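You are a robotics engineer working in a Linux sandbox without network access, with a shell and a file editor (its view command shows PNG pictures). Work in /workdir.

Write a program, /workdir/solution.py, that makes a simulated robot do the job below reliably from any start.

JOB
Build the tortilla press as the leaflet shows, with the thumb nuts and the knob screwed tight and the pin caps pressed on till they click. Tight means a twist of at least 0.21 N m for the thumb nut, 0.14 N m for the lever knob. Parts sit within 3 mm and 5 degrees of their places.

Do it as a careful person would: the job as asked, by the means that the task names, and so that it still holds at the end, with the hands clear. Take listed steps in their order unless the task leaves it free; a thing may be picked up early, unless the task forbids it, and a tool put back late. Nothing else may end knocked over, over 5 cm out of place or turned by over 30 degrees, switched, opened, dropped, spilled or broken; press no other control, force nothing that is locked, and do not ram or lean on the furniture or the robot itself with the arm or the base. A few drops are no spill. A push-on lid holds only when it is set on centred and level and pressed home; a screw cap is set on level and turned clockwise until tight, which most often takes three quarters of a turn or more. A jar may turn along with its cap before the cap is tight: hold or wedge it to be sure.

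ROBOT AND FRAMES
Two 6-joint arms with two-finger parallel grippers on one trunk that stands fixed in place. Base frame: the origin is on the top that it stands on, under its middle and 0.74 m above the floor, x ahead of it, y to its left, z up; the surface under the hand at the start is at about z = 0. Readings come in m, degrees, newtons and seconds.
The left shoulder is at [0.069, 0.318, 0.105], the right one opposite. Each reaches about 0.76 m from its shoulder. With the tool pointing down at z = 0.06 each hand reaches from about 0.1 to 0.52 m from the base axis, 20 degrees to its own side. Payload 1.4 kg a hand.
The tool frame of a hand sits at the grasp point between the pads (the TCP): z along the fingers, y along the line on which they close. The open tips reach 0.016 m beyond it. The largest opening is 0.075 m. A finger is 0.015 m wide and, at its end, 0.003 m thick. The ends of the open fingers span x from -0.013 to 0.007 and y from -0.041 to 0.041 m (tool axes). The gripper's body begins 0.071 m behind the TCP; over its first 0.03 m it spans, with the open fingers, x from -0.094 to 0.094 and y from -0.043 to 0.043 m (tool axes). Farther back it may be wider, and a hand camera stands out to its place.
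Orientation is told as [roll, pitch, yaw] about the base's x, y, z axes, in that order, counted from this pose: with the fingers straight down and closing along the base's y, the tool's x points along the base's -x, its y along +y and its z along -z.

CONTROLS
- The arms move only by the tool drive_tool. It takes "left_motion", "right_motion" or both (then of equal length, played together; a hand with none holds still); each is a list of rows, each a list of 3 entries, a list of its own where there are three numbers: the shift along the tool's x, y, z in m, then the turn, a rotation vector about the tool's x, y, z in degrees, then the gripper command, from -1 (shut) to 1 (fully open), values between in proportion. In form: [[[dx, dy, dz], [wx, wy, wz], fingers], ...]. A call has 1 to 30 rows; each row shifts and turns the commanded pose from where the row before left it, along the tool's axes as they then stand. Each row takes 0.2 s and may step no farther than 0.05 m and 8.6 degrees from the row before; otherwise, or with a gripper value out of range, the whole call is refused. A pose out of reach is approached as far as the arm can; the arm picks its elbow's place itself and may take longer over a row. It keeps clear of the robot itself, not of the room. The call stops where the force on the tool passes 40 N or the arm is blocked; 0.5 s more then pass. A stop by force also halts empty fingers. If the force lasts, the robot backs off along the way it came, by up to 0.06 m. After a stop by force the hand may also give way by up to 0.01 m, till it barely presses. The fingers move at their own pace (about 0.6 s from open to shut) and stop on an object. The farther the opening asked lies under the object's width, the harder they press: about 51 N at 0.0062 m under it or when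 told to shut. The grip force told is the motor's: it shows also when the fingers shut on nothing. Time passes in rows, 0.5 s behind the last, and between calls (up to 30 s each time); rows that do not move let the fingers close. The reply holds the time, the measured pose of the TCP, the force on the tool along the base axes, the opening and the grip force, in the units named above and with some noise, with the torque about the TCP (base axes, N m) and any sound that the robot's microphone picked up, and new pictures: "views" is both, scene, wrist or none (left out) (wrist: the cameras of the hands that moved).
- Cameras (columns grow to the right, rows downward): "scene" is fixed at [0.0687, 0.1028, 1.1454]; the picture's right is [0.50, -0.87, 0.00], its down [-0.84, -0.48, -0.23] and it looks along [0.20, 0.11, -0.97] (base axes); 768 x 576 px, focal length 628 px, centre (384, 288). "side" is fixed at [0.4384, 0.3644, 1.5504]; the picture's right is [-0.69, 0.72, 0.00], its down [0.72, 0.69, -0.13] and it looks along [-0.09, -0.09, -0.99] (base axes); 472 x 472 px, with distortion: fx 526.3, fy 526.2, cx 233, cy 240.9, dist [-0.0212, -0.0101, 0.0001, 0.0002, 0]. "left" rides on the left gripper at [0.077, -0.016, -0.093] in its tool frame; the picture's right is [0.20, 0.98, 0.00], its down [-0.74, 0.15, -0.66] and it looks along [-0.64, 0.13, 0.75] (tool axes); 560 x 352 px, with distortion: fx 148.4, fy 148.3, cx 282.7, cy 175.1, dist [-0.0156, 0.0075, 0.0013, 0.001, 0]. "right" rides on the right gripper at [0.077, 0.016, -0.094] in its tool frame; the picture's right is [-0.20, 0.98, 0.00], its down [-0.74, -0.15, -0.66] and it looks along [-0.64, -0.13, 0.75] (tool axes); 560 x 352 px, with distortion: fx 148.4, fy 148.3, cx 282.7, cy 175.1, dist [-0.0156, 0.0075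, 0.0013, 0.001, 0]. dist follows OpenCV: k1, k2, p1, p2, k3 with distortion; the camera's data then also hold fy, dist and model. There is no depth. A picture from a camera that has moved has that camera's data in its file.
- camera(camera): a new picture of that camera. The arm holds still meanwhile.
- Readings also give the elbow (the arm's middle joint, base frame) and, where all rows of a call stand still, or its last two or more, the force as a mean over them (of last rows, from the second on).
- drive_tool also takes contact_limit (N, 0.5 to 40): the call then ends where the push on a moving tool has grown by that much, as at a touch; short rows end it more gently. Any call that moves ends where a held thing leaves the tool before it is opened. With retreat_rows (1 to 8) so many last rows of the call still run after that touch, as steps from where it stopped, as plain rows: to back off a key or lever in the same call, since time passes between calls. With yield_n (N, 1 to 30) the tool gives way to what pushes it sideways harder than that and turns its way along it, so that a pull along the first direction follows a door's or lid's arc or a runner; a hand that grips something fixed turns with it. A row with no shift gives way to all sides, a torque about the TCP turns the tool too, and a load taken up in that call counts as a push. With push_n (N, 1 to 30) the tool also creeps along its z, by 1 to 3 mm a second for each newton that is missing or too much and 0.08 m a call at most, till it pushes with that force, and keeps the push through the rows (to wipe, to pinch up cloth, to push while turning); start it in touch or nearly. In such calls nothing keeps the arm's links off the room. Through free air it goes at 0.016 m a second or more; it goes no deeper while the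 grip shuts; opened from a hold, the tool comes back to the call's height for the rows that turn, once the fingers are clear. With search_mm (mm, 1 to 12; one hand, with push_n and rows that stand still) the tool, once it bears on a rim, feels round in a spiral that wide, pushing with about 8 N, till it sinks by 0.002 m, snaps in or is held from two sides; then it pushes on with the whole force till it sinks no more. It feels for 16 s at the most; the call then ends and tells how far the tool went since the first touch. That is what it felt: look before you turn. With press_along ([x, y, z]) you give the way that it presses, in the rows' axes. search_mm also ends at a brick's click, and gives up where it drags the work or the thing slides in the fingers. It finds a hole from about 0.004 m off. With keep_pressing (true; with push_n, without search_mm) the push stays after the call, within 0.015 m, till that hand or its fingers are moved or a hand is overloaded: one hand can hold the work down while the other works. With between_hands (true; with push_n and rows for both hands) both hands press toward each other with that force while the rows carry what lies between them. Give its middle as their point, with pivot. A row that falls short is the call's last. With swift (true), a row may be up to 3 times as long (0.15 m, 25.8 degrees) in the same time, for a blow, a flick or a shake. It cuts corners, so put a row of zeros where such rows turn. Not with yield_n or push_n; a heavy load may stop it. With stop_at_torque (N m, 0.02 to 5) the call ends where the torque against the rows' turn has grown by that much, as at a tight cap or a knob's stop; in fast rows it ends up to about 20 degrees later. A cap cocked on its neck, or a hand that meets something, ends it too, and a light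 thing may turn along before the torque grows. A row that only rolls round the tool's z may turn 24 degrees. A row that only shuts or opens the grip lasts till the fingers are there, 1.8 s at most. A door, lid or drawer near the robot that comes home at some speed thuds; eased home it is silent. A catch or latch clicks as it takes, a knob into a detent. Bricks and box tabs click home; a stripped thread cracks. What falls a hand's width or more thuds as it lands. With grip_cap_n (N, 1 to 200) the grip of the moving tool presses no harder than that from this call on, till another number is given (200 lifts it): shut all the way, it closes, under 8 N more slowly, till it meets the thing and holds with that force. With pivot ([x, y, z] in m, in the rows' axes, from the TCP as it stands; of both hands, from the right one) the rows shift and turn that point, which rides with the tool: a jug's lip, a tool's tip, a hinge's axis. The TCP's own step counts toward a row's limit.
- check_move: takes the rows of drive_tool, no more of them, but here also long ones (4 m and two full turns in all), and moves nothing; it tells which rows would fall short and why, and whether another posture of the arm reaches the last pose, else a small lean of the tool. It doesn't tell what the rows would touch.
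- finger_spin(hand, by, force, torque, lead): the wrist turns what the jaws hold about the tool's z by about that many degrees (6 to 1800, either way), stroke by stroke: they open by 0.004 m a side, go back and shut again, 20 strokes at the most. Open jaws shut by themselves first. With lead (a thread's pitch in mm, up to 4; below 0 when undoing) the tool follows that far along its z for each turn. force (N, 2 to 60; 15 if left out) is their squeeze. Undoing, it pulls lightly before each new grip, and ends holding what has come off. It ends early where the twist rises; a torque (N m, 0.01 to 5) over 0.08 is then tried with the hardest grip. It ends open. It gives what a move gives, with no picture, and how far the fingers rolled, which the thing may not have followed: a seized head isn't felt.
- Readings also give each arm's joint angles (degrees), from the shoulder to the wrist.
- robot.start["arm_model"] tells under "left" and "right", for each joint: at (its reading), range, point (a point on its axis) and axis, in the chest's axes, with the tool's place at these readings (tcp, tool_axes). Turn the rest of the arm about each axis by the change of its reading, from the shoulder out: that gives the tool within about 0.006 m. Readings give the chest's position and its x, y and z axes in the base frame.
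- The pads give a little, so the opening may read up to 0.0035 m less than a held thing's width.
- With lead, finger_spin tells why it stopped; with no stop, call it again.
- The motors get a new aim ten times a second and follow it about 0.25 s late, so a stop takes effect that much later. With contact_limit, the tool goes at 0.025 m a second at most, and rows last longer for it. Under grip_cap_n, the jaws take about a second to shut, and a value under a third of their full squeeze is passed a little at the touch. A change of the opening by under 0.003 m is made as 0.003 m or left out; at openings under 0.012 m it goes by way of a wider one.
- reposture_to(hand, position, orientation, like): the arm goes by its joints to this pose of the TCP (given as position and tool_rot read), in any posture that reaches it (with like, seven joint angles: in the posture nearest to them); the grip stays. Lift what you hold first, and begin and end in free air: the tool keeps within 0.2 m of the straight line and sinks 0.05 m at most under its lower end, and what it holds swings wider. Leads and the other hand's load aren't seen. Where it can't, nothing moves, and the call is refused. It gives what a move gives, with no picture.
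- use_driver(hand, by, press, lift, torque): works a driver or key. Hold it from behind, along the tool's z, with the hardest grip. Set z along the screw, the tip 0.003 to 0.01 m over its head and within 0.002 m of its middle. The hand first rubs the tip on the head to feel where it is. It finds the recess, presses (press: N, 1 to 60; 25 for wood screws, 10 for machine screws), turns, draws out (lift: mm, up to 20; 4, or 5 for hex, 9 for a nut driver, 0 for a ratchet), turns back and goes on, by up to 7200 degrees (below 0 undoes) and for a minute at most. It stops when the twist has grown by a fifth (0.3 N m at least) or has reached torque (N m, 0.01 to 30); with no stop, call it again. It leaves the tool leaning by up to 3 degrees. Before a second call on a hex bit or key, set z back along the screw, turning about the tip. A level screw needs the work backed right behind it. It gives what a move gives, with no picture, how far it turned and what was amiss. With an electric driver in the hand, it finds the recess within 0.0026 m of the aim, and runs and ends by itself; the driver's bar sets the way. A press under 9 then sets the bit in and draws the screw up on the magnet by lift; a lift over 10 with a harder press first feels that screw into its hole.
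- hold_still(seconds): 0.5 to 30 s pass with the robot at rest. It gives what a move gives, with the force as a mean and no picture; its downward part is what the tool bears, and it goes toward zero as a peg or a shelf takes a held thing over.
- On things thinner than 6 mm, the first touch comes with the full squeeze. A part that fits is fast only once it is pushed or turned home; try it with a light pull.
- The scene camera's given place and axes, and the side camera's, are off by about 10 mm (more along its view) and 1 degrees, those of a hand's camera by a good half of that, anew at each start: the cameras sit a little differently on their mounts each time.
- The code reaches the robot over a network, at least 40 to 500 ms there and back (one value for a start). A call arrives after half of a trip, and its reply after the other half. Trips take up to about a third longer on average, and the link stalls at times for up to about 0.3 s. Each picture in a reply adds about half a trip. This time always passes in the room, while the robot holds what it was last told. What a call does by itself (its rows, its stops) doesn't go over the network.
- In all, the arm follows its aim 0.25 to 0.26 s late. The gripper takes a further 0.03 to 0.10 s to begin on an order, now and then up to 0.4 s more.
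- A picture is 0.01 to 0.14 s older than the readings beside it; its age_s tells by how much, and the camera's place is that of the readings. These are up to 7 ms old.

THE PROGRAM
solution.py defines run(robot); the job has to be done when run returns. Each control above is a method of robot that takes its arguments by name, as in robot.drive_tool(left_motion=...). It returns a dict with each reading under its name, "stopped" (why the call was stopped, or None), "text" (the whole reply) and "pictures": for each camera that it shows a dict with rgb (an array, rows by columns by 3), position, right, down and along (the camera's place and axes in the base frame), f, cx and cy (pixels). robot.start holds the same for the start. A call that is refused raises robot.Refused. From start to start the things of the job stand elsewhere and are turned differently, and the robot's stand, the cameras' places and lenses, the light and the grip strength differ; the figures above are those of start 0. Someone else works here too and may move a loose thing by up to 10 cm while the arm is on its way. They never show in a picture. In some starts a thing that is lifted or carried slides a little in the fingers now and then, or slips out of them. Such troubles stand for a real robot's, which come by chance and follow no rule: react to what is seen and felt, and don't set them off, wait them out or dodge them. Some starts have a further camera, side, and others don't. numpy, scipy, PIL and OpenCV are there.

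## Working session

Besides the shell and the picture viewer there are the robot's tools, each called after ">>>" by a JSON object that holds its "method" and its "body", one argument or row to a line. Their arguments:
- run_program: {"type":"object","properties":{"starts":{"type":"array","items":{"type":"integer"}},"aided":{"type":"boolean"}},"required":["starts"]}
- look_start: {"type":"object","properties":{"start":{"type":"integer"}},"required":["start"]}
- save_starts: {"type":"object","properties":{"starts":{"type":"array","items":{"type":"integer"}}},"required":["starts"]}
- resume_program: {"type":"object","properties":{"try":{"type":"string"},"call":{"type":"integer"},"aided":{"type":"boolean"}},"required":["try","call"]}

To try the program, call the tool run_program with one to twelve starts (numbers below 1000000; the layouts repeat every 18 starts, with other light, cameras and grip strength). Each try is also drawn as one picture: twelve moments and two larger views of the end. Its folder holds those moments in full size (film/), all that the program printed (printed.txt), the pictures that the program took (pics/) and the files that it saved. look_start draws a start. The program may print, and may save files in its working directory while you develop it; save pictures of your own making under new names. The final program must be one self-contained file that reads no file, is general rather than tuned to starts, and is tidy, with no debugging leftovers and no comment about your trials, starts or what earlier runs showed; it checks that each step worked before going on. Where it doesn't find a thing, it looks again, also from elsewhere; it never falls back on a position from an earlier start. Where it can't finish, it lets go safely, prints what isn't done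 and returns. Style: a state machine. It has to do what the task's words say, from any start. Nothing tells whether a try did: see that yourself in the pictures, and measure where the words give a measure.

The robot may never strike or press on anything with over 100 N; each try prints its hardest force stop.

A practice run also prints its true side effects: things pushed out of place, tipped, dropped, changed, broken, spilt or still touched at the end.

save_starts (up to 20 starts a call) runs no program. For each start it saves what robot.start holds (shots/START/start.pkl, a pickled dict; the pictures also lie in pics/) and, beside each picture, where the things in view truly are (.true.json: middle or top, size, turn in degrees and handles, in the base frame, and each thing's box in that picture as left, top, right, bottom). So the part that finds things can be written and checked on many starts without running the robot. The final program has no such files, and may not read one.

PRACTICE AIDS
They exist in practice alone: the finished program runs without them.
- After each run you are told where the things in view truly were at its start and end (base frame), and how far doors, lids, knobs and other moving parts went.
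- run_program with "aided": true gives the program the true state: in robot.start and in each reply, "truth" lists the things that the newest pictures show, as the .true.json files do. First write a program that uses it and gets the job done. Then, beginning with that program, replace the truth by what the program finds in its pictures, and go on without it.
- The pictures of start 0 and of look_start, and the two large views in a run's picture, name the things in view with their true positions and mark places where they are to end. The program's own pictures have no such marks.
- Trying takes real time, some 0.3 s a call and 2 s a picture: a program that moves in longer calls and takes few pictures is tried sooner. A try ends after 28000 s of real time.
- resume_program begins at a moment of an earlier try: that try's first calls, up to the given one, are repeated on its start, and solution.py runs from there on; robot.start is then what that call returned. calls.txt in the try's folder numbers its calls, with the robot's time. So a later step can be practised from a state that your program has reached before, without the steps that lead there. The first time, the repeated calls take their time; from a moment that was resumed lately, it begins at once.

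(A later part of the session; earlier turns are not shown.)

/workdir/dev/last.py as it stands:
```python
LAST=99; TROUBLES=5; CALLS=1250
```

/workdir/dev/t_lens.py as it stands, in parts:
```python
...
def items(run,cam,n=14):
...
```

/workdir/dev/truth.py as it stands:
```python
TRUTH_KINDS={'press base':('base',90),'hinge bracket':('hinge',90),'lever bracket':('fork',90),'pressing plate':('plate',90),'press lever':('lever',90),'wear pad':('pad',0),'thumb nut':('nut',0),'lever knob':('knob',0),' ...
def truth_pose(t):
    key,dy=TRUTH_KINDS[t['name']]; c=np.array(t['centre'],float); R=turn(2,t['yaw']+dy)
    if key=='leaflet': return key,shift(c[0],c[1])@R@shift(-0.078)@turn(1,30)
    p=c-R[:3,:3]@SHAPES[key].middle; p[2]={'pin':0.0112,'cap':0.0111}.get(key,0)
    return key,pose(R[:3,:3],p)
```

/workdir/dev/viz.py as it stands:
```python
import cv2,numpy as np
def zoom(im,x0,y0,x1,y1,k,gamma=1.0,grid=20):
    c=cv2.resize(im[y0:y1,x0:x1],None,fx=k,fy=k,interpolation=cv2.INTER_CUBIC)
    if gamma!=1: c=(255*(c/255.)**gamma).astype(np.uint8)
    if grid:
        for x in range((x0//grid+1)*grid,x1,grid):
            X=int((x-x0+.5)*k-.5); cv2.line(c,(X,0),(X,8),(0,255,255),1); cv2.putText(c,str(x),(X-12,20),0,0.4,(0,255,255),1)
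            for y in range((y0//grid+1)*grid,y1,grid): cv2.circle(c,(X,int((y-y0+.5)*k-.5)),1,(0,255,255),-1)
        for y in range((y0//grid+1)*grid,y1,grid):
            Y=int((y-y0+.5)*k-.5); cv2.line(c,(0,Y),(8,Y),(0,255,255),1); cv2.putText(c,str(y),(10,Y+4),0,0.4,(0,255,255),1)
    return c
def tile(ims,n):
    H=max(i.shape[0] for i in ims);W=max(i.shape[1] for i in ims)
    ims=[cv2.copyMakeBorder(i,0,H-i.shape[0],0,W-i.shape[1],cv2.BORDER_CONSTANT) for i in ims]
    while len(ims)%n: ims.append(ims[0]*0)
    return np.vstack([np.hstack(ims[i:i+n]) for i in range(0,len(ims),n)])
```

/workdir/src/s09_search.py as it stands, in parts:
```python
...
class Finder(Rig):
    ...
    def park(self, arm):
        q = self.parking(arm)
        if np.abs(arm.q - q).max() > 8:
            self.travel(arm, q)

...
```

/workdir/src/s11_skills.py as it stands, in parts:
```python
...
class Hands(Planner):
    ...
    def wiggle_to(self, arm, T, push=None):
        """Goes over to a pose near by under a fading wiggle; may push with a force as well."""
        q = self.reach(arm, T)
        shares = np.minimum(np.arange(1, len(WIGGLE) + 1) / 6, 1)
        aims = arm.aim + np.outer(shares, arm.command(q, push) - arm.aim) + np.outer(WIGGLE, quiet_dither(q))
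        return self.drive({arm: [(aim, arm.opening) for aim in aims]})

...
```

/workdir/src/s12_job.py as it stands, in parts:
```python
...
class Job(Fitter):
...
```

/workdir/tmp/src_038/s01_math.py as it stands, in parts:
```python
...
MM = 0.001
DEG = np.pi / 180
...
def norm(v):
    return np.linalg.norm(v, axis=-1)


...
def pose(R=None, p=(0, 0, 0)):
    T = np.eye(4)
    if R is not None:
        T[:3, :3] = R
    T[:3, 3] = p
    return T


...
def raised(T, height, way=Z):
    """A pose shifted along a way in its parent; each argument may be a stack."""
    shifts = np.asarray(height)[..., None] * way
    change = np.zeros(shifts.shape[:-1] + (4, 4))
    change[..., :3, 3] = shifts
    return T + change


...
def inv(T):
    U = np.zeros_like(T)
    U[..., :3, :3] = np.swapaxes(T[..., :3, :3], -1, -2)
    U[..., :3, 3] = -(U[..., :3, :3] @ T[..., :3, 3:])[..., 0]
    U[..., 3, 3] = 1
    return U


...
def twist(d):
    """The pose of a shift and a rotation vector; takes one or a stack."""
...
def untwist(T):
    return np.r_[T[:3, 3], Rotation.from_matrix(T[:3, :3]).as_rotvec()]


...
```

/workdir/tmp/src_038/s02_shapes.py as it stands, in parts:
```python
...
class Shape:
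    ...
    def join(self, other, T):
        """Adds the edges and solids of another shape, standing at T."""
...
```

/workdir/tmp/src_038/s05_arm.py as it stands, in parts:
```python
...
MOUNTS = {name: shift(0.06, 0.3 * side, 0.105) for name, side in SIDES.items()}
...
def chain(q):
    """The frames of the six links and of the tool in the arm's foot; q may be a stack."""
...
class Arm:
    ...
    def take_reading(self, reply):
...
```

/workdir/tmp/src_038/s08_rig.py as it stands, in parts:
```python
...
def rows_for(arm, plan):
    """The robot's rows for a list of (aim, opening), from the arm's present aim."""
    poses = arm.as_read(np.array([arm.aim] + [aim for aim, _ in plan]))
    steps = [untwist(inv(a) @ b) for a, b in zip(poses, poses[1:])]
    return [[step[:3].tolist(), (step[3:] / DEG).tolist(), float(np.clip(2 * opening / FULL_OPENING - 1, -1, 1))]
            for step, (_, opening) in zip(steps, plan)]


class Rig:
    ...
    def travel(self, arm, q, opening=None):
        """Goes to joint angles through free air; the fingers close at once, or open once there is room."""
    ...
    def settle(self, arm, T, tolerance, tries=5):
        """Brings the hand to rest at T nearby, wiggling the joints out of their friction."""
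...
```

```bash
cd /workdir/dev; cat lib.py | head -30; sed -n 1,60p ../src/s03_vision.py; cat > t_stale.py <<'E'
from lib import *
import pickle,glob,sys
for d in sorted(glob.glob('/workdir/runs/'+sys.argv[1])):
    seats={'left':[],'right':[]}
    for f in sorted(glob.glob(d+'/view*.pkl')):
        v=pickle.load(open(f,'rb')); c=v['camera']
        if c not in seats: continue
        a=v['data']; S=pose(Rotation.from_matrix(np.array([a['right'],a['down'],a['along']]).T).as_matrix(),a['position'])
        q=v['arms'][c][0]; seats[c].append((int(f[-8:-4]),q,inv(MOUNTS[c]@chain(q)[-1])@S,a.get('age_s')))
    o=[];n=0
    for c,L in seats.items():
        m=np.median([untwist(inv(L[0][2])@s[2]) for s in L],0); ref=L[0][2]@twist(m)
        for k,q,s,age in L:
            e=untwist(s@inv(ref)); n+=1
            if norm(e[:3])>0.0006: o.append(f"{k}{c[0]}:{norm(e[:3])*1000:.1f}(q3={q[2]:.0f})")
    print(d[-2:],n,' '.join(o))
E
python t_stale.py '039_start*'
```

```text
import os,pickle,json,sys,time,glob
os.environ['OMP_NUM_THREADS']='1'
exec(compile(''.join(open(f).read() for f in sorted(glob.glob('/workdir/src/s*.py'))),'/workdir/tmp/all.py','exec'))
open('/workdir/tmp/all.py','w').write(''.join(open(f).read() for f in sorted(glob.glob('/workdir/src/s*.py'))))
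from viz import *
np.set_printoptions(precision=4,suppress=True,linewidth=170)
exec(open('/workdir/dev/truth.py').read())
def load_start(s): return pickle.load(open(f'/workdir/shots/{s}/start.pkl','rb'))
def load_truth(s):
    T={}
    for f in sorted(glob.glob(f'/workdir/shots/{s}/pics/*.true.json')):
        for t in json.load(open(f))['things']: T[t['name'],tuple(t['centre'])]=t
    return [truth_pose(t) for t in T.values()]
# ---------------------------------------------------------------------------------------------
# Pictures, and fitting a shape's edges to one
# ---------------------------------------------------------------------------------------------

PIXEL_CENTRE = np.array([-0.35, -0.31])
OPPONENT_COLOURS = np.array([[0.33, 0.34, 0.33], [0.7, 0, -0.7], [-0.4, 0.8, -0.4]], np.float32)
FIT_ROUNDS = ((6, (3, 2)), (4, (1.5, 1, 1)), (2.5, (0.8, 0.7)))
Fit = namedtuple("Fit", "offset information pull score size")


def ramp(values, low, high):
    return np.clip((values - low) / (high - low), 0, 1)


class Picture:
    def __init__(self, data):
        self.rgb = data["rgb"]
        self.size = np.array(self.rgb.shape[1::-1])
        self.focal = np.array([data["f"], data.get("fy", data["f"])])
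        self.centre = np.array([data["cx"], data["cy"]]) + PIXEL_CENTRE
        self.distortion = np.array(data.get("dist", np.zeros(5)), float)
        axes = np.array([data["right"], data["down"], data["along"]]).T
        self.stated_pose = pose(Rotation.from_matrix(axes).as_matrix(), data["position"])
        self.colours = cv2.GaussianBlur(self.rgb.astype(np.float32) @ OPPONENT_COLOURS.T, (0, 0), 0.6)
        self.maps = {}

    def project(self, points):
        """The pixels of points given in the camera's frame."""
        depth = np.maximum(points[..., 2], 1e-3)
        x, y = (np.clip(points[..., i] / depth, -2.6, 2.6) for i in (0, 1))
        k1, k2, p1, p2, k3 = self.distortion.tolist()
        r2 = x * x + y * y
        scale = 1 + r2 * (k1 + r2 * (k2 + r2 * k3)) + 2 * p1 * y + 2 * p2 * x
        return np.stack([x * scale + p2 * r2, y * scale + p1 * r2], -1) * self.focal + self.centre

    def rays(self, pixels):
        ideal = (np.asarray(pixels, float) - self.centre) / self.focal
        rays = np.c_[ideal, np.ones(len(ideal))]
        for _ in range(5):
            rays[:, :2] += (pixels - self.project(rays)) / self.focal * 0.8
        return rays

    def shows(self, points, pixels, border=3):
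        inside = (pixels > border) & (pixels < self.size - 1 - border)
        return inside[..., 0] & inside[..., 1] & (points[..., 2] > 0.02)

    def cells(self, points):
        """The rows and columns in which points of the camera's frame show; zero if they don't."""
        pixels = self.project(points)
        cells = np.rint(pixels).astype(int) * self.shows(points, pixels, 1)[..., None]
        return cells[..., 1], cells[..., 0]

    @cached_property
    def paints(self):
        """For the table and each finish of the parts, how well each pixel matches it (0 to 1)."""
        r, g, b = np.moveaxis(cv2.GaussianBlur(self.rgb.astype(np.float32), (0, 0), 0.8), 2, 0)
        light = r + g + b + 30
        blue, red = (b - r) / light, (r - g) / light
        bluish = (blue > 0.1) & (light > 200)
        if bluish.mean() > 0.03:
59 238 15l:1.3(q3=-13) 236l:0.7(q3=-20) 324l:0.8(q3=-14) 399l:1.3(q3=-10) 401l:2.4(q3=-23) 424l:0.6(q3=-24) 467l:0.9(q3=-20) 589l:1.5(q3=-30) 609l:0.7(q3=-11) 640l:0.7(q3=-22) 652l:0.6(q3=38) 671l:0.6(q3=14) 734l:2.0(q3=22) 848l:0.6(q3=42) 852l:0.8(q3=39) 906l:1.0(q3=-27) 949l:0.8(q3=-45) 968l:0.7(q3=-38) 991l:0.9(q3=-37) 1021l:0.8(q3=-10) 10r:1.1(q3=-5) 18r:1.1(q3=-4) 29r:1.6(q3=37) 31r:1.2(q3=-5) 33r:0.7(q3=39) 35r:1.0(q3=-14) 84r:1.2(q3=-29) 86r:1.6(q3=-27) 93r:1.0(q3=-29) 114r:0.9(q3=29) 119r:0.8(q3=28) 121r:1.0(q3=-22) 125r:0.6(q3=-22) 129r:0.8(q3=-21) 132r:1.3(q3=-22) 134r:0.7(q3=-20) 140r:1.1(q3=-11) 142r:1.1(q3=-10) 205r:1.6(q3=-16) 491r:0.7(q3=41) 499r:1.0(q3=40) 508r:1.3(q3=-37) 521r:2.1(q3=-35) 524r:1.1(q3=-34) 547r:0.8(q3=-29) 550r:2.1(q3=-27) 558r:1.8(q3=-28) 563r:1.0(q3=-27) 581r:1.2(q3=-37) 655r:0.7(q3=0) 707r:0.9(q3=-10) 712r:0.7(q3=-10) 720r:0.7(q3=-11) 736r:1.1(q3=43) 741r:0.7(q3=31) 750r:0.6(q3=32) 753r:1.0(q3=7) 755r:1.0(q3=7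) 759r:0.9(q3=7) 761r:1.5(q3=7) 766r:1.2(q3=10) 769r:0.8(q3=3) 773r:1.0(q3=-33) 775r:0.9(q3=-30) 782r:0.7(q3=-33) 808r:0.7(q3=-15) 828r:0.8(q3=17) 833r:0.7(q3=17) 847r:0.8(q3=18) 851r:0.7(q3=18) 857r:1.0(q3=8) 860r:1.2(q3=9) 867r:1.2(q3=8) 880r:1.9(q3=11) 885r:1.3(q3=10) 890r:0.9(q3=6) 902r:1.4(q3=-1) 908r:0.6(q3=14) 916r:0.8(q3=41) 937r:0.6(q3=-30) 1023r:1.6(q3=-7) 1033r:0.8(q3=46) 1045r:0.6(q3=46) 1058r:1.4(q3=-9)
62 158 11l:0.7(q3=8) 25l:1.1(q3=29) 27l:0.6(q3=1) 51l:0.8(q3=25) 56l:1.0(q3=21) 60l:0.7(q3=21) 69l:0.8(q3=21) 71l:0.8(q3=23) 94l:0.7(q3=16) 99l:0.8(q3=15) 127l:0.8(q3=37) 147l:1.2(q3=52) 150l:0.8(q3=53) 196l:0.9(q3=58) 205l:1.1(q3=50) 221l:0.8(q3=30) 231l:0.7(q3=17) 279l:1.2(q3=-38) 304l:0.9(q3=-18) 348l:0.8(q3=-47) 351l:0.8(q3=-45) 365l:1.1(q3=-12) 367l:0.7(q3=-37) 370l:0.6(q3=-36) 377l:0.9(q3=-39) 416l:1.1(q3=-22) 428l:1.1(q3=-24) 448l:0.6(q3=-23) 466l:0.6(q3=-5) 471l:1.0(q3=-5) 475l:1.0(q3=-5) 481l:0.8(q3=-5) 485l:1.0(q3=-5) 490l:1.3(q3=-5) 496l:0.6(q3=-5) 504l:1.0(q3=-5) 509l:0.8(q3=-5) 513l:0.7(q3=-5) 523l:1.1(q3=-5) 528l:0.8(q3=-5) 538l:0.7(q3=-5) 542l:0.7(q3=-5) 547l:1.4(q3=-5) 566l:0.7(q3=-5) 582l:2.4(q3=-43) 588l:1.0(q3=-4) 593l:1.2(q3=-5) 603l:1.2(q3=-5) 612l:0.7(q3=-5) 622l:0.7(q3=-4) 631l:1.5(q3=-5) 645l:0.8(q3=-5) 656l:0.7(q3=-5) 664l:0.7(q3=-4) 669l:0.7(q3=-5) 673l:0.7(q3=-5) 683l:1.1(q3=-5) 688l:0.7(q3=-5) 694l:2.1(q3=-6) 2r:1.3(q3=-18) 14r:1.6(q3=-20) 30r:1.5(q3=-13) 32r:1.1(q3=3) 419r:1.2(q3=4) 461r:2.8(q3=-59) 492r:1.7(q3=-5) 530r:1.7(q3=-5) 568r:1.7(q3=-5) 614r:1.6(q3=-5) 652r:1.6(q3=-4) 675r:1.0(q3=-5) 690r:1.9(q3=-5)
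63 231 7l:1.0(q3=-5) 15l:1.3(q3=-5) 32l:1.1(q3=34) 77l:0.7(q3=23) 82l:1.1(q3=22) 84l:0.6(q3=-35) 88l:0.8(q3=-37) 103l:0.7(q3=-32) 242l:0.9(q3=37) 245l:0.7(q3=39) 253l:0.9(q3=9) 257l:1.0(q3=9) 259l:0.7(q3=9) 337l:1.0(q3=51) 346l:0.7(q3=-9) 350l:0.8(q3=-9) 357l:0.6(q3=-14) 360l:1.6(q3=-7) 437l:1.3(q3=-35) 504l:1.6(q3=-6) 540l:1.3(q3=25) 547l:0.6(q3=-15) 572l:0.6(q3=-29) 587l:0.8(q3=11) 629l:1.3(q3=27) 636l:4.6(q3=-54) 637l:2.5(q3=-54) 640l:1.1(q3=-42) 643l:4.6(q3=-55) 646l:8.0(q3=-42) 649l:5.9(q3=-54) 650l:2.8(q3=-54) 653l:1.7(q3=-37) 654l:4.5(q3=-37) 705l:5.9(q3=-54) 707l:0.6(q3=-59) 832l:0.9(q3=65) 844l:0.9(q3=71) 849l:0.9(q3=71) 854l:0.9(q3=71) 878l:1.2(q3=-49) 938l:2.2(q3=-25) 983l:1.7(q3=-29) 986l:1.8(q3=-13) 2r:0.6(q3=-17) 10r:0.9(q3=-5) 35r:0.8(q3=23) 37r:1.2(q3=12) 39r:0.9(q3=-44) 48r:1.2(q3=33) 50r:1.0(q3=35) 55r:1.3(q3=34) 61r:0.7(q3=-34) 63r:0.6(q3=-33) 66r:1.0(q3=-27) 69r:1.1(q3=-38) 119r:1.1(q3=35) 129r:0.7(q3=-53) 133r:0.9(q3=-52) 144r:0.9(q3=-61) 147r:1.2(q3=-52) 149r:1.2(q3=-51) 175r:1.5(q3=-45) 178r:1.3(q3=-43) 206r:1.0(q3=-43) 209r:1.8(q3=-43) 216r:1.2(q3=-42) 228r:1.2(q3=-57) 409r:0.9(q3=-26) 418r:0.8(q3=-26) 433r:0.6(q3=-28) 512r:0.8(q3=13) 520r:0.8(q3=14) 546r:0.6(q3=15) 551r:0.7(q3=15) 580r:0.6(q3=33) 585r:1.1(q3=32) 595r:0.7(q3=-29) 600r:0.8(q3=-30) 605r:1.1(q3=-30) 610r:0.7(q3=-31) 663r:0.9(q3=17) 666r:0.9(q3=18) 671r:0.8(q3=17) 673r:0.6(q3=-47) 681r:0.6(q3=-50) 691r:0.7(q3=-41) 694r:1.5(q3=-56) 699r:1.4(q3=13) 701r:0.7(q3=28) 711r:0.8(q3=5) 720r:1.7(q3=-28) 724r:3.0(q3=-27) 728r:1.3(q3=-27) 732r:1.2(q3=-27) 754r:1.5(q3=-22) 758r:1.5(q3=-27) 763r:1.2(q3=-27) 767r:1.4(q3=-32) 772r:1.4(q3=-31) 777r:1.3(q3=-23) 781r:1.5(q3=-31) 799r:1.0(q3=25) 822r:0.8(q3=17) 830r:0.8(q3=16) 850r:0.9(q3=-4) 855r:0.8(q3=-8) 872r:1.3(q3=16) 901r:1.9(q3=-20) 909r:1.1(q3=-26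) 984r:0.9(q3=-8) 993r:1.5(q3=25) 998r:1.3(q3=25) 1001r:1.4(q3=25) 1008r:0.8(q3=-2) 1014r:1.4(q3=-8)
64 229 13l:2.0(q3=-36) 21l:0.8(q3=2) 25l:0.8(q3=26) 200l:0.9(q3=-48) 205l:1.1(q3=-60) 208l:1.0(q3=-48) 210l:1.4(q3=-47) 395l:1.3(q3=-49) 509l:1.1(q3=-50) 555l:0.7(q3=6) 564l:1.3(q3=7) 573l:0.6(q3=-1) 608l:0.8(q3=-20) 625l:0.9(q3=-20) 640l:0.8(q3=-22) 745l:0.9(q3=15) 749l:0.7(q3=15) 788l:1.2(q3=25) 797l:0.7(q3=31) 802l:0.8(q3=31) 805l:0.8(q3=31) 821l:0.6(q3=25) 826l:0.6(q3=-10) 997l:1.0(q3=-1) 1009l:1.1(q3=-21) 10r:1.5(q3=-5) 29r:1.0(q3=17) 31r:1.4(q3=31) 33r:0.7(q3=-21) 35r:1.2(q3=-6) 37r:0.7(q3=-37) 41r:1.1(q3=17) 43r:1.1(q3=19) 50r:1.3(q3=-2) 73r:0.7(q3=0) 80r:1.1(q3=-21) 90r:0.8(q3=-25) 104r:1.4(q3=-25) 108r:0.6(q3=4) 110r:1.5(q3=6) 116r:0.9(q3=5) 122r:0.7(q3=-7) 124r:0.8(q3=-5) 127r:0.7(q3=-12) 130r:2.2(q3=10) 132r:1.5(q3=11) 137r:1.8(q3=13) 180r:1.8(q3=8) 402r:0.7(q3=20) 417r:2.2(q3=-28) 425r:1.2(q3=-26) 432r:0.7(q3=-48) 434r:1.0(q3=-46) 479r:1.0(q3=-47) 530r:2.2(q3=-34) 535r:1.4(q3=-34) 540r:1.4(q3=-34) 545r:1.6(q3=-34) 549r:1.5(q3=-34) 567r:0.8(q3=-9) 577r:0.7(q3=-9) 580r:0.7(q3=-9) 599r:0.7(q3=20) 601r:0.9(q3=21) 606r:1.1(q3=21) 617r:1.3(q3=-21) 621r:1.2(q3=-20) 626r:1.1(q3=-20) 637r:1.1(q3=-28) 642r:0.7(q3=-24) 647r:0.9(q3=-26) 649r:0.6(q3=-25) 656r:0.7(q3=-25) 670r:1.5(q3=-17) 689r:0.8(q3=-44) 698r:1.0(q3=-48) 707r:1.1(q3=-18) 742r:0.7(q3=-53) 746r:0.9(q3=39) 750r:1.1(q3=40) 755r:1.0(q3=42) 769r:0.9(q3=52) 773r:1.2(q3=51) 779r:1.4(q3=49) 781r:1.2(q3=50) 786r:1.3(q3=50) 798r:1.0(q3=32) 803r:1.2(q3=32) 806r:1.1(q3=32) 811r:1.2(q3=32) 822r:1.2(q3=26) 828r:1.1(q3=26) 852r:1.0(q3=-30) 858r:0.9(q3=-51) 861r:1.7(q3=-51) 868r:5.4(q3=-53) 897r:0.9(q3=-30) 900r:1.1(q3=-51) 903r:0.7(q3=-52) 966r:0.8(q3=-36) 987r:1.6(q3=-5) 990r:0.7(q3=-19) 1011r:1.2(q3=18) 1017r:1.1(q3=-8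)
65 230 9l:1.1(q3=11) 17l:1.9(q3=-21) 19l:0.8(q3=-35) 25l:1.1(q3=-23) 35l:1.1(q3=-57) 37l:1.1(q3=-58) 46l:0.9(q3=33) 67l:0.7(q3=31) 74l:0.6(q3=20) 91l:1.6(q3=-23) 130l:0.8(q3=60) 192l:0.7(q3=57) 198l:1.3(q3=-28) 207l:1.1(q3=-30) 209l:0.8(q3=16) 213l:0.8(q3=18) 219l:0.8(q3=2) 242l:1.0(q3=7) 267l:0.6(q3=2) 273l:0.8(q3=32) 281l:0.9(q3=32) 292l:1.4(q3=-36) 295l:0.9(q3=-46) 298l:0.7(q3=-20) 352l:1.0(q3=5) 360l:0.8(q3=6) 362l:0.8(q3=-40) 373l:0.8(q3=-40) 384l:1.4(q3=-44) 413l:1.5(q3=-37) 449l:0.8(q3=-37) 485l:0.8(q3=20) 524l:0.7(q3=-10) 577l:0.9(q3=-56) 580l:0.9(q3=-53) 678l:0.7(q3=47) 683l:0.8(q3=48) 688l:0.7(q3=48) 755l:0.7(q3=10) 778l:1.0(q3=6) 808l:1.1(q3=29) 824l:0.8(q3=53) 858l:0.8(q3=-4) 881l:0.8(q3=-34) 883l:0.8(q3=-33) 885l:0.9(q3=-29) 902l:0.7(q3=-26) 917l:1.3(q3=-26) 924l:2.2(q3=-26) 957l:1.0(q3=-13) 12r:0.8(q3=-2) 452r:1.5(q3=-7) 461r:0.6(q3=-7) 467r:0.8(q3=-7) 471r:0.9(q3=-7) 489r:1.1(q3=-40) 494r:1.1(q3=-40) 503r:1.0(q3=-41) 507r:1.0(q3=-40) 513r:0.8(q3=29) 522r:0.8(q3=30) 533r:0.9(q3=-29) 538r:0.9(q3=-28) 543r:1.0(q3=-28) 548r:1.4(q3=-29) 556r:1.0(q3=-38) 567r:1.0(q3=-36) 572r:1.2(q3=-33) 605r:0.6(q3=17) 608r:0.8(q3=18) 613r:0.6(q3=18) 615r:1.7(q3=-55) 617r:1.3(q3=-53) 621r:1.0(q3=-54) 625r:1.0(q3=-51) 649r:1.0(q3=-44) 651r:1.3(q3=-51) 655r:1.3(q3=-48) 659r:1.5(q3=-47) 663r:1.1(q3=-48) 675r:1.3(q3=-38) 679r:0.9(q3=-47) 684r:1.0(q3=-47) 689r:1.3(q3=-46) 694r:1.0(q3=-47) 712r:1.1(q3=-37) 715r:0.9(q3=-46) 720r:0.9(q3=4) 725r:0.7(q3=4) 729r:0.7(q3=12) 736r:0.8(q3=12) 738r:1.6(q3=16) 743r:1.0(q3=14) 761r:0.6(q3=14) 766r:0.8(q3=14) 770r:1.0(q3=14) 786r:1.3(q3=20) 790r:0.9(q3=20) 813r:0.7(q3=18) 834r:0.8(q3=-23) 839r:0.7(q3=-24) 844r:0.9(q3=-31) 855r:0.9(q3=-40) 860r:0.9(q3=-43) 959r:0.9(q3=-49) 969r:0.8(q3=34) 974r:1.1(q3=34) 976r:1.1(q3=34) 983r:1.4(q3=-12) 989r:0.8(q3=-10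)
66 237 1l:0.6(q3=-14) 15l:1.3(q3=-5) 23l:1.6(q3=-24) 35l:1.3(q3=39) 73l:0.9(q3=-5) 77l:0.7(q3=53) 79l:0.7(q3=55) 86l:0.7(q3=53) 91l:0.8(q3=-59) 95l:0.6(q3=-59) 105l:4.2(q3=-65) 194l:0.7(q3=34) 209l:0.6(q3=-26) 336l:1.0(q3=-48) 346l:1.0(q3=-43) 390l:0.6(q3=-42) 476l:1.0(q3=-23) 478l:1.1(q3=-21) 485l:0.9(q3=-22) 494l:2.0(q3=-43) 517l:1.2(q3=-42) 522l:0.7(q3=-12) 538l:0.7(q3=1) 542l:0.6(q3=-0) 547l:0.6(q3=3) 562l:0.7(q3=3) 597l:0.7(q3=-26) 600l:0.7(q3=-27) 634l:0.6(q3=5) 707l:1.0(q3=2) 712l:0.6(q3=2) 717l:0.6(q3=2) 753l:0.7(q3=-13) 756l:0.7(q3=-13) 759l:0.7(q3=-13) 762l:0.7(q3=-13) 770l:0.7(q3=-13) 774l:0.7(q3=-13) 791l:0.7(q3=73) 793l:0.8(q3=72) 798l:0.8(q3=69) 801l:0.7(q3=69) 806l:0.7(q3=69) 817l:0.8(q3=72) 836l:1.2(q3=9) 846l:1.5(q3=-17) 947l:0.8(q3=-14) 960l:1.0(q3=55) 964l:0.9(q3=55) 969l:0.9(q3=55) 974l:0.7(q3=55) 977l:0.7(q3=55) 982l:1.0(q3=-32) 989l:0.7(q3=-8) 10r:1.4(q3=-5) 18r:2.0(q3=-5) 26r:1.1(q3=-1) 38r:1.2(q3=17) 41r:0.8(q3=19) 45r:0.9(q3=-34) 48r:1.2(q3=-32) 54r:1.0(q3=-34) 56r:1.0(q3=7) 63r:0.7(q3=13) 66r:1.0(q3=5) 120r:1.1(q3=29) 122r:1.0(q3=-11) 124r:0.7(q3=-12) 126r:1.1(q3=-9) 129r:0.6(q3=-15) 132r:1.6(q3=1) 134r:1.7(q3=2) 144r:1.6(q3=5) 186r:1.8(q3=-3) 304r:0.9(q3=-4) 312r:1.2(q3=-3) 314r:0.9(q3=-52) 317r:1.0(q3=-53) 321r:0.7(q3=-50) 324r:0.9(q3=-51) 329r:0.9(q3=-47) 332r:0.8(q3=-59) 398r:1.0(q3=-45) 400r:1.8(q3=-43) 406r:1.7(q3=-45) 409r:0.6(q3=-11) 416r:0.7(q3=-12) 419r:0.7(q3=-10) 422r:0.8(q3=-16) 425r:1.2(q3=-28) 427r:1.1(q3=-27) 469r:1.7(q3=-30) 488r:1.8(q3=-35) 493r:1.0(q3=-35) 498r:1.1(q3=-35) 503r:1.0(q3=-35) 512r:1.0(q3=-35) 516r:1.0(q3=-35) 537r:0.7(q3=-11) 541r:0.7(q3=-11) 546r:0.8(q3=-12) 557r:0.8(q3=-12) 561r:1.5(q3=-18) 564r:0.8(q3=-19) 578r:0.7(q3=-19) 582r:0.8(q3=-19) 588r:2.6(q3=36) 590r:1.7(q3=37) 595r:1.9(q3=37) 607r:1.6(q3=-21) 612r:2.0(q3=-20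) 616r:2.3(q3=-20) 621r:2.2(q3=-22) 631r:2.1(q3=-29) 641r:0.7(q3=-15) 647r:0.7(q3=-10) 661r:0.7(q3=-10) 667r:1.6(q3=36) 672r:0.8(q3=28) 674r:0.9(q3=29) 680r:0.8(q3=28) 692r:0.8(q3=-17) 696r:0.7(q3=-1) 699r:0.9(q3=0) 704r:0.8(q3=-1) 708r:1.7(q3=11) 713r:1.9(q3=11) 718r:2.0(q3=11) 723r:1.6(q3=11) 732r:2.0(q3=18) 736r:1.7(q3=10) 741r:1.2(q3=-53) 743r:1.3(q3=-54) 748r:1.2(q3=-52) 754r:1.5(q3=30) 757r:1.4(q3=29) 760r:1.6(q3=30) 763r:1.7(q3=29) 771r:1.5(q3=42) 775r:1.7(q3=41) 781r:1.9(q3=22) 783r:1.2(q3=22) 789r:1.5(q3=22) 799r:1.7(q3=20) 802r:1.9(q3=20) 807r:1.2(q3=18) 818r:1.4(q3=12) 823r:1.1(q3=18) 826r:1.2(q3=-16) 829r:0.9(q3=-13) 848r:1.2(q3=-23) 853r:0.8(q3=39) 855r:0.8(q3=40) 860r:0.9(q3=40) 862r:2.0(q3=-25) 866r:1.6(q3=-26) 868r:1.5(q3=-26) 870r:1.8(q3=-24) 873r:2.2(q3=-36) 876r:1.3(q3=-48) 878r:1.2(q3=-46) 892r:1.3(q3=-37) 897r:1.3(q3=-37) 904r:1.9(q3=-34) 909r:1.6(q3=-32) 928r:1.7(q3=-30) 944r:2.0(q3=-41) 950r:1.9(q3=-16) 953r:0.8(q3=-14) 955r:0.8(q3=-12) 961r:0.6(q3=-6) 965r:0.7(q3=-7) 970r:0.7(q3=-7) 984r:2.0(q3=0) 990r:0.7(q3=-9)
69 216 15l:1.1(q3=-5) 27l:0.8(q3=-10) 31l:0.8(q3=28) 120l:1.1(q3=-52) 205l:0.7(q3=32) 215l:0.7(q3=32) 225l:1.0(q3=-26) 228l:0.8(q3=-35) 231l:1.5(q3=-27) 298l:0.6(q3=-28) 319l:0.8(q3=-31) 322l:0.8(q3=-40) 325l:0.6(q3=-31) 326l:0.6(q3=-31) 450l:0.6(q3=-20) 458l:0.7(q3=-19) 477l:0.8(q3=-27) 493l:0.8(q3=45) 523l:0.7(q3=9) 566l:0.6(q3=15) 610l:0.8(q3=33) 638l:0.7(q3=31) 646l:0.6(q3=30) 684l:1.0(q3=32) 686l:0.7(q3=34) 693l:0.9(q3=41) 698l:0.7(q3=41) 703l:0.7(q3=41) 714l:0.7(q3=32) 718l:0.7(q3=-46) 835l:0.6(q3=12) 18r:1.0(q3=-5) 24r:0.7(q3=5) 34r:1.1(q3=46) 38r:0.6(q3=32) 40r:0.7(q3=5) 44r:1.1(q3=-14) 51r:0.7(q3=-13) 53r:0.7(q3=4) 61r:0.6(q3=4) 125r:0.8(q3=19) 127r:0.7(q3=20) 134r:0.7(q3=-8) 138r:0.6(q3=-8) 146r:0.9(q3=-12) 149r:0.9(q3=1) 381r:1.3(q3=-18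) 390r:1.4(q3=-32) 393r:1.4(q3=-30) 401r:1.1(q3=-15) 417r:0.7(q3=-11) 420r:1.5(q3=-12) 442r:1.0(q3=-18) 461r:1.0(q3=25) 466r:1.0(q3=25) 471r:1.1(q3=25) 476r:1.0(q3=25) 483r:1.0(q3=25) 487r:1.0(q3=25) 518r:0.7(q3=23) 545r:0.8(q3=-25) 548r:0.6(q3=-25) 552r:0.8(q3=-29) 563r:0.6(q3=-38) 584r:0.8(q3=-14) 588r:0.7(q3=-14) 591r:1.0(q3=-10) 594r:1.1(q3=-18) 598r:0.8(q3=44) 600r:0.7(q3=45) 619r:0.7(q3=-9) 623r:1.3(q3=-8) 633r:0.8(q3=-9) 674r:0.7(q3=39) 694r:1.1(q3=20) 699r:1.1(q3=20) 704r:0.8(q3=16) 740r:1.0(q3=-1) 746r:0.9(q3=-0) 751r:1.2(q3=49) 758r:1.5(q3=49) 775r:1.1(q3=-40) 777r:0.7(q3=-39) 786r:1.2(q3=-32) 792r:2.0(q3=-32) 796r:0.7(q3=-30) 799r:1.1(q3=-29) 805r:0.8(q3=-29) 816r:0.9(q3=-27) 838r:1.4(q3=9) 841r:1.1(q3=-9) 853r:0.8(q3=-2) 872r:1.6(q3=-2) 878r:1.3(q3=-8)
70 239 15l:0.8(q3=-5) 34l:1.0(q3=34) 198l:0.8(q3=-35) 213l:1.1(q3=-35) 216l:0.9(q3=-34) 295l:0.9(q3=-16) 304l:1.3(q3=-16) 479l:0.7(q3=-36) 504l:0.6(q3=-58) 519l:1.5(q3=-44) 532l:1.0(q3=-34) 536l:0.7(q3=-20) 538l:0.8(q3=-18) 543l:0.7(q3=-19) 557l:2.9(q3=-61) 562l:3.3(q3=-61) 591l:0.7(q3=-11) 595l:1.4(q3=-23) 604l:0.7(q3=-23) 606l:0.7(q3=50) 612l:0.9(q3=47) 629l:0.7(q3=-40) 639l:0.7(q3=-40) 644l:0.7(q3=-40) 651l:0.7(q3=-40) 655l:0.6(q3=-40) 664l:0.7(q3=8) 677l:0.7(q3=-15) 687l:0.7(q3=-9) 741l:0.7(q3=-17) 760l:1.4(q3=-35) 762l:0.8(q3=-36) 794l:0.7(q3=-34) 802l:0.6(q3=-34) 810l:0.8(q3=-34) 824l:0.8(q3=-39) 830l:0.6(q3=-38) 832l:0.8(q3=-37) 859l:1.9(q3=23) 861l:0.9(q3=23) 866l:1.0(q3=20) 870l:1.1(q3=20) 875l:1.0(q3=20) 883l:0.9(q3=20) 897l:0.8(q3=23) 904l:0.7(q3=10) 927l:0.9(q3=-63) 933l:0.8(q3=-34) 958l:0.9(q3=-4) 964l:0.8(q3=-5) 990l:0.6(q3=-5) 1003l:1.4(q3=-5) 1034l:0.7(q3=-15) 10r:1.2(q3=-5) 18r:1.3(q3=-5) 25r:1.1(q3=-2) 38r:1.6(q3=29) 40r:1.3(q3=9) 42r:0.6(q3=-55) 46r:1.1(q3=20) 52r:1.8(q3=32) 54r:1.6(q3=33) 59r:2.0(q3=32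) 61r:0.8(q3=-0) 64r:0.8(q3=-0) 70r:0.7(q3=-2) 74r:1.3(q3=-28) 76r:1.2(q3=-27) 83r:1.0(q3=-28) 88r:0.8(q3=-44) 93r:0.6(q3=-37) 102r:0.6(q3=-6) 113r:0.9(q3=-10) 117r:0.7(q3=-10) 120r:0.8(q3=-11) 122r:0.7(q3=-8) 125r:0.9(q3=-15) 128r:1.6(q3=2) 130r:1.2(q3=3) 170r:1.5(q3=7) 176r:1.8(q3=1) 320r:1.4(q3=-51) 322r:1.1(q3=-50) 382r:1.5(q3=-48) 388r:3.8(q3=-60) 404r:0.8(q3=-15) 408r:0.7(q3=-15) 412r:0.9(q3=-15) 415r:0.7(q3=-12) 418r:1.4(q3=-20) 421r:1.3(q3=-31) 423r:1.5(q3=-30) 468r:1.8(q3=-34) 489r:1.0(q3=-7) 493r:1.0(q3=-7) 498r:0.7(q3=-7) 503r:0.9(q3=-7) 518r:1.2(q3=-7) 546r:1.3(q3=-22) 551r:1.7(q3=-22) 556r:1.6(q3=-22) 561r:1.7(q3=-22) 578r:1.7(q3=-22) 618r:1.3(q3=-53) 621r:1.9(q3=-51) 626r:0.9(q3=-55) 635r:0.7(q3=-12) 656r:1.2(q3=-10) 672r:0.9(q3=-20) 676r:1.0(q3=-20) 681r:0.9(q3=-20) 686r:0.9(q3=-20) 712r:0.9(q3=-21) 716r:1.0(q3=23) 721r:1.0(q3=23) 726r:1.0(q3=23) 730r:1.1(q3=23) 740r:1.1(q3=24) 744r:1.1(q3=24) 750r:1.4(q3=10) 752r:1.7(q3=11) 758r:1.7(q3=10) 770r:1.6(q3=-18) 775r:1.7(q3=-18) 780r:1.8(q3=-19) 783r:1.8(q3=-18) 788r:2.1(q3=-20) 791r:1.7(q3=-17) 795r:1.8(q3=-18) 800r:1.8(q3=-18) 803r:1.5(q3=-18) 811r:1.8(q3=-19) 825r:2.1(q3=-28) 837r:1.6(q3=-19) 839r:2.0(q3=-22) 850r:1.8(q3=37) 852r:1.7(q3=39) 857r:1.6(q3=38) 867r:1.9(q3=16) 871r:1.9(q3=16) 876r:1.4(q3=16) 884r:1.6(q3=15) 898r:2.1(q3=14) 910r:1.2(q3=-21) 912r:1.3(q3=-20) 924r:1.5(q3=-13) 930r:2.2(q3=-13) 940r:1.2(q3=-5) 948r:1.8(q3=-5) 954r:0.8(q3=-5) 960r:0.7(q3=-4) 971r:1.4(q3=-5) 975r:0.8(q3=-4) 985r:1.4(q3=-5) 993r:1.9(q3=-5) 999r:0.7(q3=-5) 1005r:0.7(q3=-5) 1016r:1.9(q3=-4) 1020r:1.3(q3=-4) 1029r:1.5(q3=-22) 1031r:0.9(q3=-43)
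71 207 7l:0.8(q3=-5) 12l:0.9(q3=-5) 29l:0.7(q3=41) 46l:0.9(q3=-10) 48l:0.7(q3=-8) 55l:0.8(q3=-10) 66l:1.0(q3=18) 80l:1.2(q3=-18) 84l:0.9(q3=-17) 93l:0.9(q3=-17) 96l:1.0(q3=-24) 100l:0.9(q3=-1) 102l:0.7(q3=1) 108l:0.9(q3=-0) 183l:0.6(q3=47) 192l:0.7(q3=31) 195l:0.8(q3=24) 198l:0.8(q3=14) 245l:0.7(q3=13) 251l:0.8(q3=-22) 269l:1.0(q3=-30) 272l:0.7(q3=-24) 315l:0.9(q3=-18) 321l:1.3(q3=-26) 336l:1.7(q3=-14) 352l:0.7(q3=-20) 402l:0.6(q3=-34) 408l:0.8(q3=-45) 410l:1.3(q3=-42) 417l:1.7(q3=-15) 422l:0.7(q3=-18) 426l:0.8(q3=-40) 435l:0.7(q3=-39) 454l:1.2(q3=11) 477l:0.7(q3=-0) 496l:0.6(q3=3) 510l:0.7(q3=-39) 570l:0.8(q3=10) 601l:0.7(q3=-28) 611l:1.3(q3=-27) 649l:1.0(q3=-11) 665l:0.7(q3=63) 686l:0.9(q3=44) 730l:1.9(q3=-6) 735l:1.1(q3=6) 765l:0.7(q3=-42) 785l:0.9(q3=-1) 788l:1.1(q3=-10) 791l:0.7(q3=-28) 809l:0.8(q3=-20) 832l:2.4(q3=-20) 837l:1.1(q3=-20) 850l:0.8(q3=-29) 20r:0.9(q3=-26) 34r:0.9(q3=-33) 36r:1.6(q3=-27) 38r:1.0(q3=21) 438r:1.2(q3=-22) 443r:0.8(q3=-22) 449r:0.8(q3=-22) 453r:0.9(q3=-22) 471r:1.0(q3=-31) 476r:0.7(q3=-31) 479r:0.7(q3=-31) 484r:0.7(q3=-31) 495r:1.1(q3=-31) 499r:1.1(q3=-31) 523r:1.2(q3=-31) 535r:1.2(q3=-35) 538r:1.0(q3=-36) 548r:1.1(q3=-37) 556r:0.8(q3=-52) 567r:1.0(q3=-38) 614r:1.5(q3=-20) 619r:0.7(q3=-21) 629r:0.6(q3=-21) 677r:0.7(q3=-6) 682r:0.6(q3=-7) 692r:0.7(q3=-41) 697r:0.7(q3=-42) 702r:0.7(q3=-42) 707r:0.9(q3=-42) 715r:1.0(q3=-64) 757r:1.1(q3=-22) 856r:1.8(q3=-56) 862r:1.1(q3=-8)
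```

```bash
cd /workdir/dev; cat > t_stale.py <<'E'
from lib import *
import pickle,glob,sys
from scipy.optimize import least_squares
for d in sorted(glob.glob('/workdir/runs/'+sys.argv[1])):
    seats={'left':[],'right':[]}
    for f in sorted(glob.glob(d+'/view*.pkl')):
        v=pickle.load(open(f,'rb')); c=v['camera']
        if c not in seats: continue
        a=v['data']; S=pose(Rotation.from_matrix(np.array([a['right'],a['down'],a['along']]).T).as_matrix(),a['position'])
        q=v['arms'][c][0]; seats[c].append((int(f[-8:-4]),q,MOUNTS[c]@chain(q)[-1],S,a.get('age_s')))
    if d[-2:]=='59': print(a)
    for c,L in seats.items():
        T=np.array([l[2] for l in L]); S=np.array([l[3] for l in L]); seat0=inv(T[0])@S[0]
        def res(p,m):
            P=T@seat0@twist(p[:6])
            e=np.array([untwist(x) for x in inv(P)@S])
            e[:,:3]-=m*np.einsum('nji,j->ni',P[:,:3,:3],p[6:9]); e[:,3:]-=m*np.einsum('nji,j->ni',P[:,:3,:3],p[9:12])
            return (e/np.r_[[MM]*3,[DEG]*3]).ravel()
        o=f'{d[-2:]} {c}'
        for m in (0,1):
            r=least_squares(res,np.zeros(12),args=(m,),loss='soft_l1',f_scale=0.3,x_scale=0.001); e=r.fun.reshape(-1,6)
            o+=f" | {np.percentile(norm(e[:,:3]),(50,90,99)).round(2)} {np.percentile(norm(e[:,3:]),(50,90,99)).round(2)}"
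        print(o,(r.x[6:]/np.r_[[MM]*3,[DEG]*3]).round(2))
E
python t_stale.py '039_start[57]*'
```

```text
{'position': array([ 0.0957, -0.4071,  0.3377]), 'right': array([0.9913, 0.0201, 0.13  ]), 'down': array([-0.126 , -0.1401,  0.982 ]), 'along': array([ 0.0379, -0.9899, -0.1364]), 'f': 148.4, 'cx': 282.7, 'cy': 175.1, 'fy': 148.3, 'dist': array([-0.0156,  0.0075,  0.0013,  0.001 ,  0.    ]), 'model': 'radial', 'age_s': 0.121}
59 left | [0.39 0.67 1.97] [0.08 0.15 0.26] | [0.3  0.57 1.85] [0.06 0.1  0.25] [-0.31 -0.18 -0.26  0.08  0.01 -0.01]
59 right | [0.72 1.32 1.74] [0.09 0.16 0.26] | [0.3  0.65 1.41] [0.06 0.15 0.22] [-0.57 -0.58  0.75  0.08 -0.   -0.02]
70 left | [0.51 0.9  2.17] [0.1  0.17 0.43] | [0.29 0.74 1.92] [0.06 0.14 0.43] [ 0.33  0.13 -0.6   0.09 -0.02 -0.03]
70 right | [1.11 1.65 2.15] [0.11 0.18 0.26] | [0.28 0.57 1.45] [0.07 0.13 0.2 ] [ 0.64  0.68  0.8   0.09 -0.   -0.03]
71 left | [0.47 0.94 1.7 ] [0.07 0.15 0.27] | [0.3  0.79 1.52] [0.06 0.15 0.27] [ 0.26 -0.38 -0.52 -0.   -0.    0.06]
71 right | [0.71 1.15 1.74] [0.06 0.17 0.43] | [0.32 0.68 1.91] [0.06 0.15 0.41] [ 0.51 -0.77  0.88 -0.01  0.01  0.08]
```

```bash
cd /workdir/dev; cat build.sh; cat > x20.py <<'E'
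def run(robot):
    job=Job(robot); job.walls=np.array([0.75,0.75,0.75])
    arm=job.arms[0]; job.park(job.arms[1])
    def still(tag,n=4):
        p0=arm.hand.pose[:3,3]; o=[]; t0=job.reply['t']
        for i in range(n):
            r=robot.drive_tool(left_motion=rows_for(arm,[(arm.aim,arm.opening)]),**(dict(views='wrist') if i==0 else {})); arm.take_reading(r); job.reply=r
            o.append(f"{r['t']-t0:.1f}:{((arm.hand.pose[:3,3]-p0)/MM).round(1)}")
            if i==0 and tag=='travel': print(list(r['pictures']))
        print(tag,arm.q.round(0),' '.join(o))
    for q3,q2 in((0,15),(-25,30),(-42,42),(-52,48),(-60,54)):
        q=np.array([-45,q2,q3,70-q2-q3,0,0.])
        job.travel(arm,q+(15,-10,0,0,0,0)); job.travel(arm,q); print('at',arm.hand.pose[:3,3].round(3)); still('travel')
        for k in range(2):
            T=raised(arm.hand.pose,-0.004); job.settle(arm,T,0.01*MM,tries=1); e=(arm.hand.pose-T)[:3,3]/MM; still(f'settle {e.round(1)}',3)
        T=raised(arm.hand.pose,-0.008); job.wiggle_to(arm,T); e=(arm.hand.pose-T)[:3,3]/MM; still(f'wiggle {e.round(1)}',3)
E
bash build.sh last.py x16.py x20.py; echo ok
```

```text
#!/bin/bash
# usage: build.sh [dev files...]  -> solution.py = src + hook + dev files ; no args = final
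cd /workdir
cat src/s*.py > solution.py
if [ $# -gt 0 ]; then cat dev/truth.py dev/hook.py >> solution.py; for f in "$@"; do cat dev/$f >> solution.py; done; fi
python -m py_compile solution.py && wc -l solution.py
2967 solution.py
ok
```

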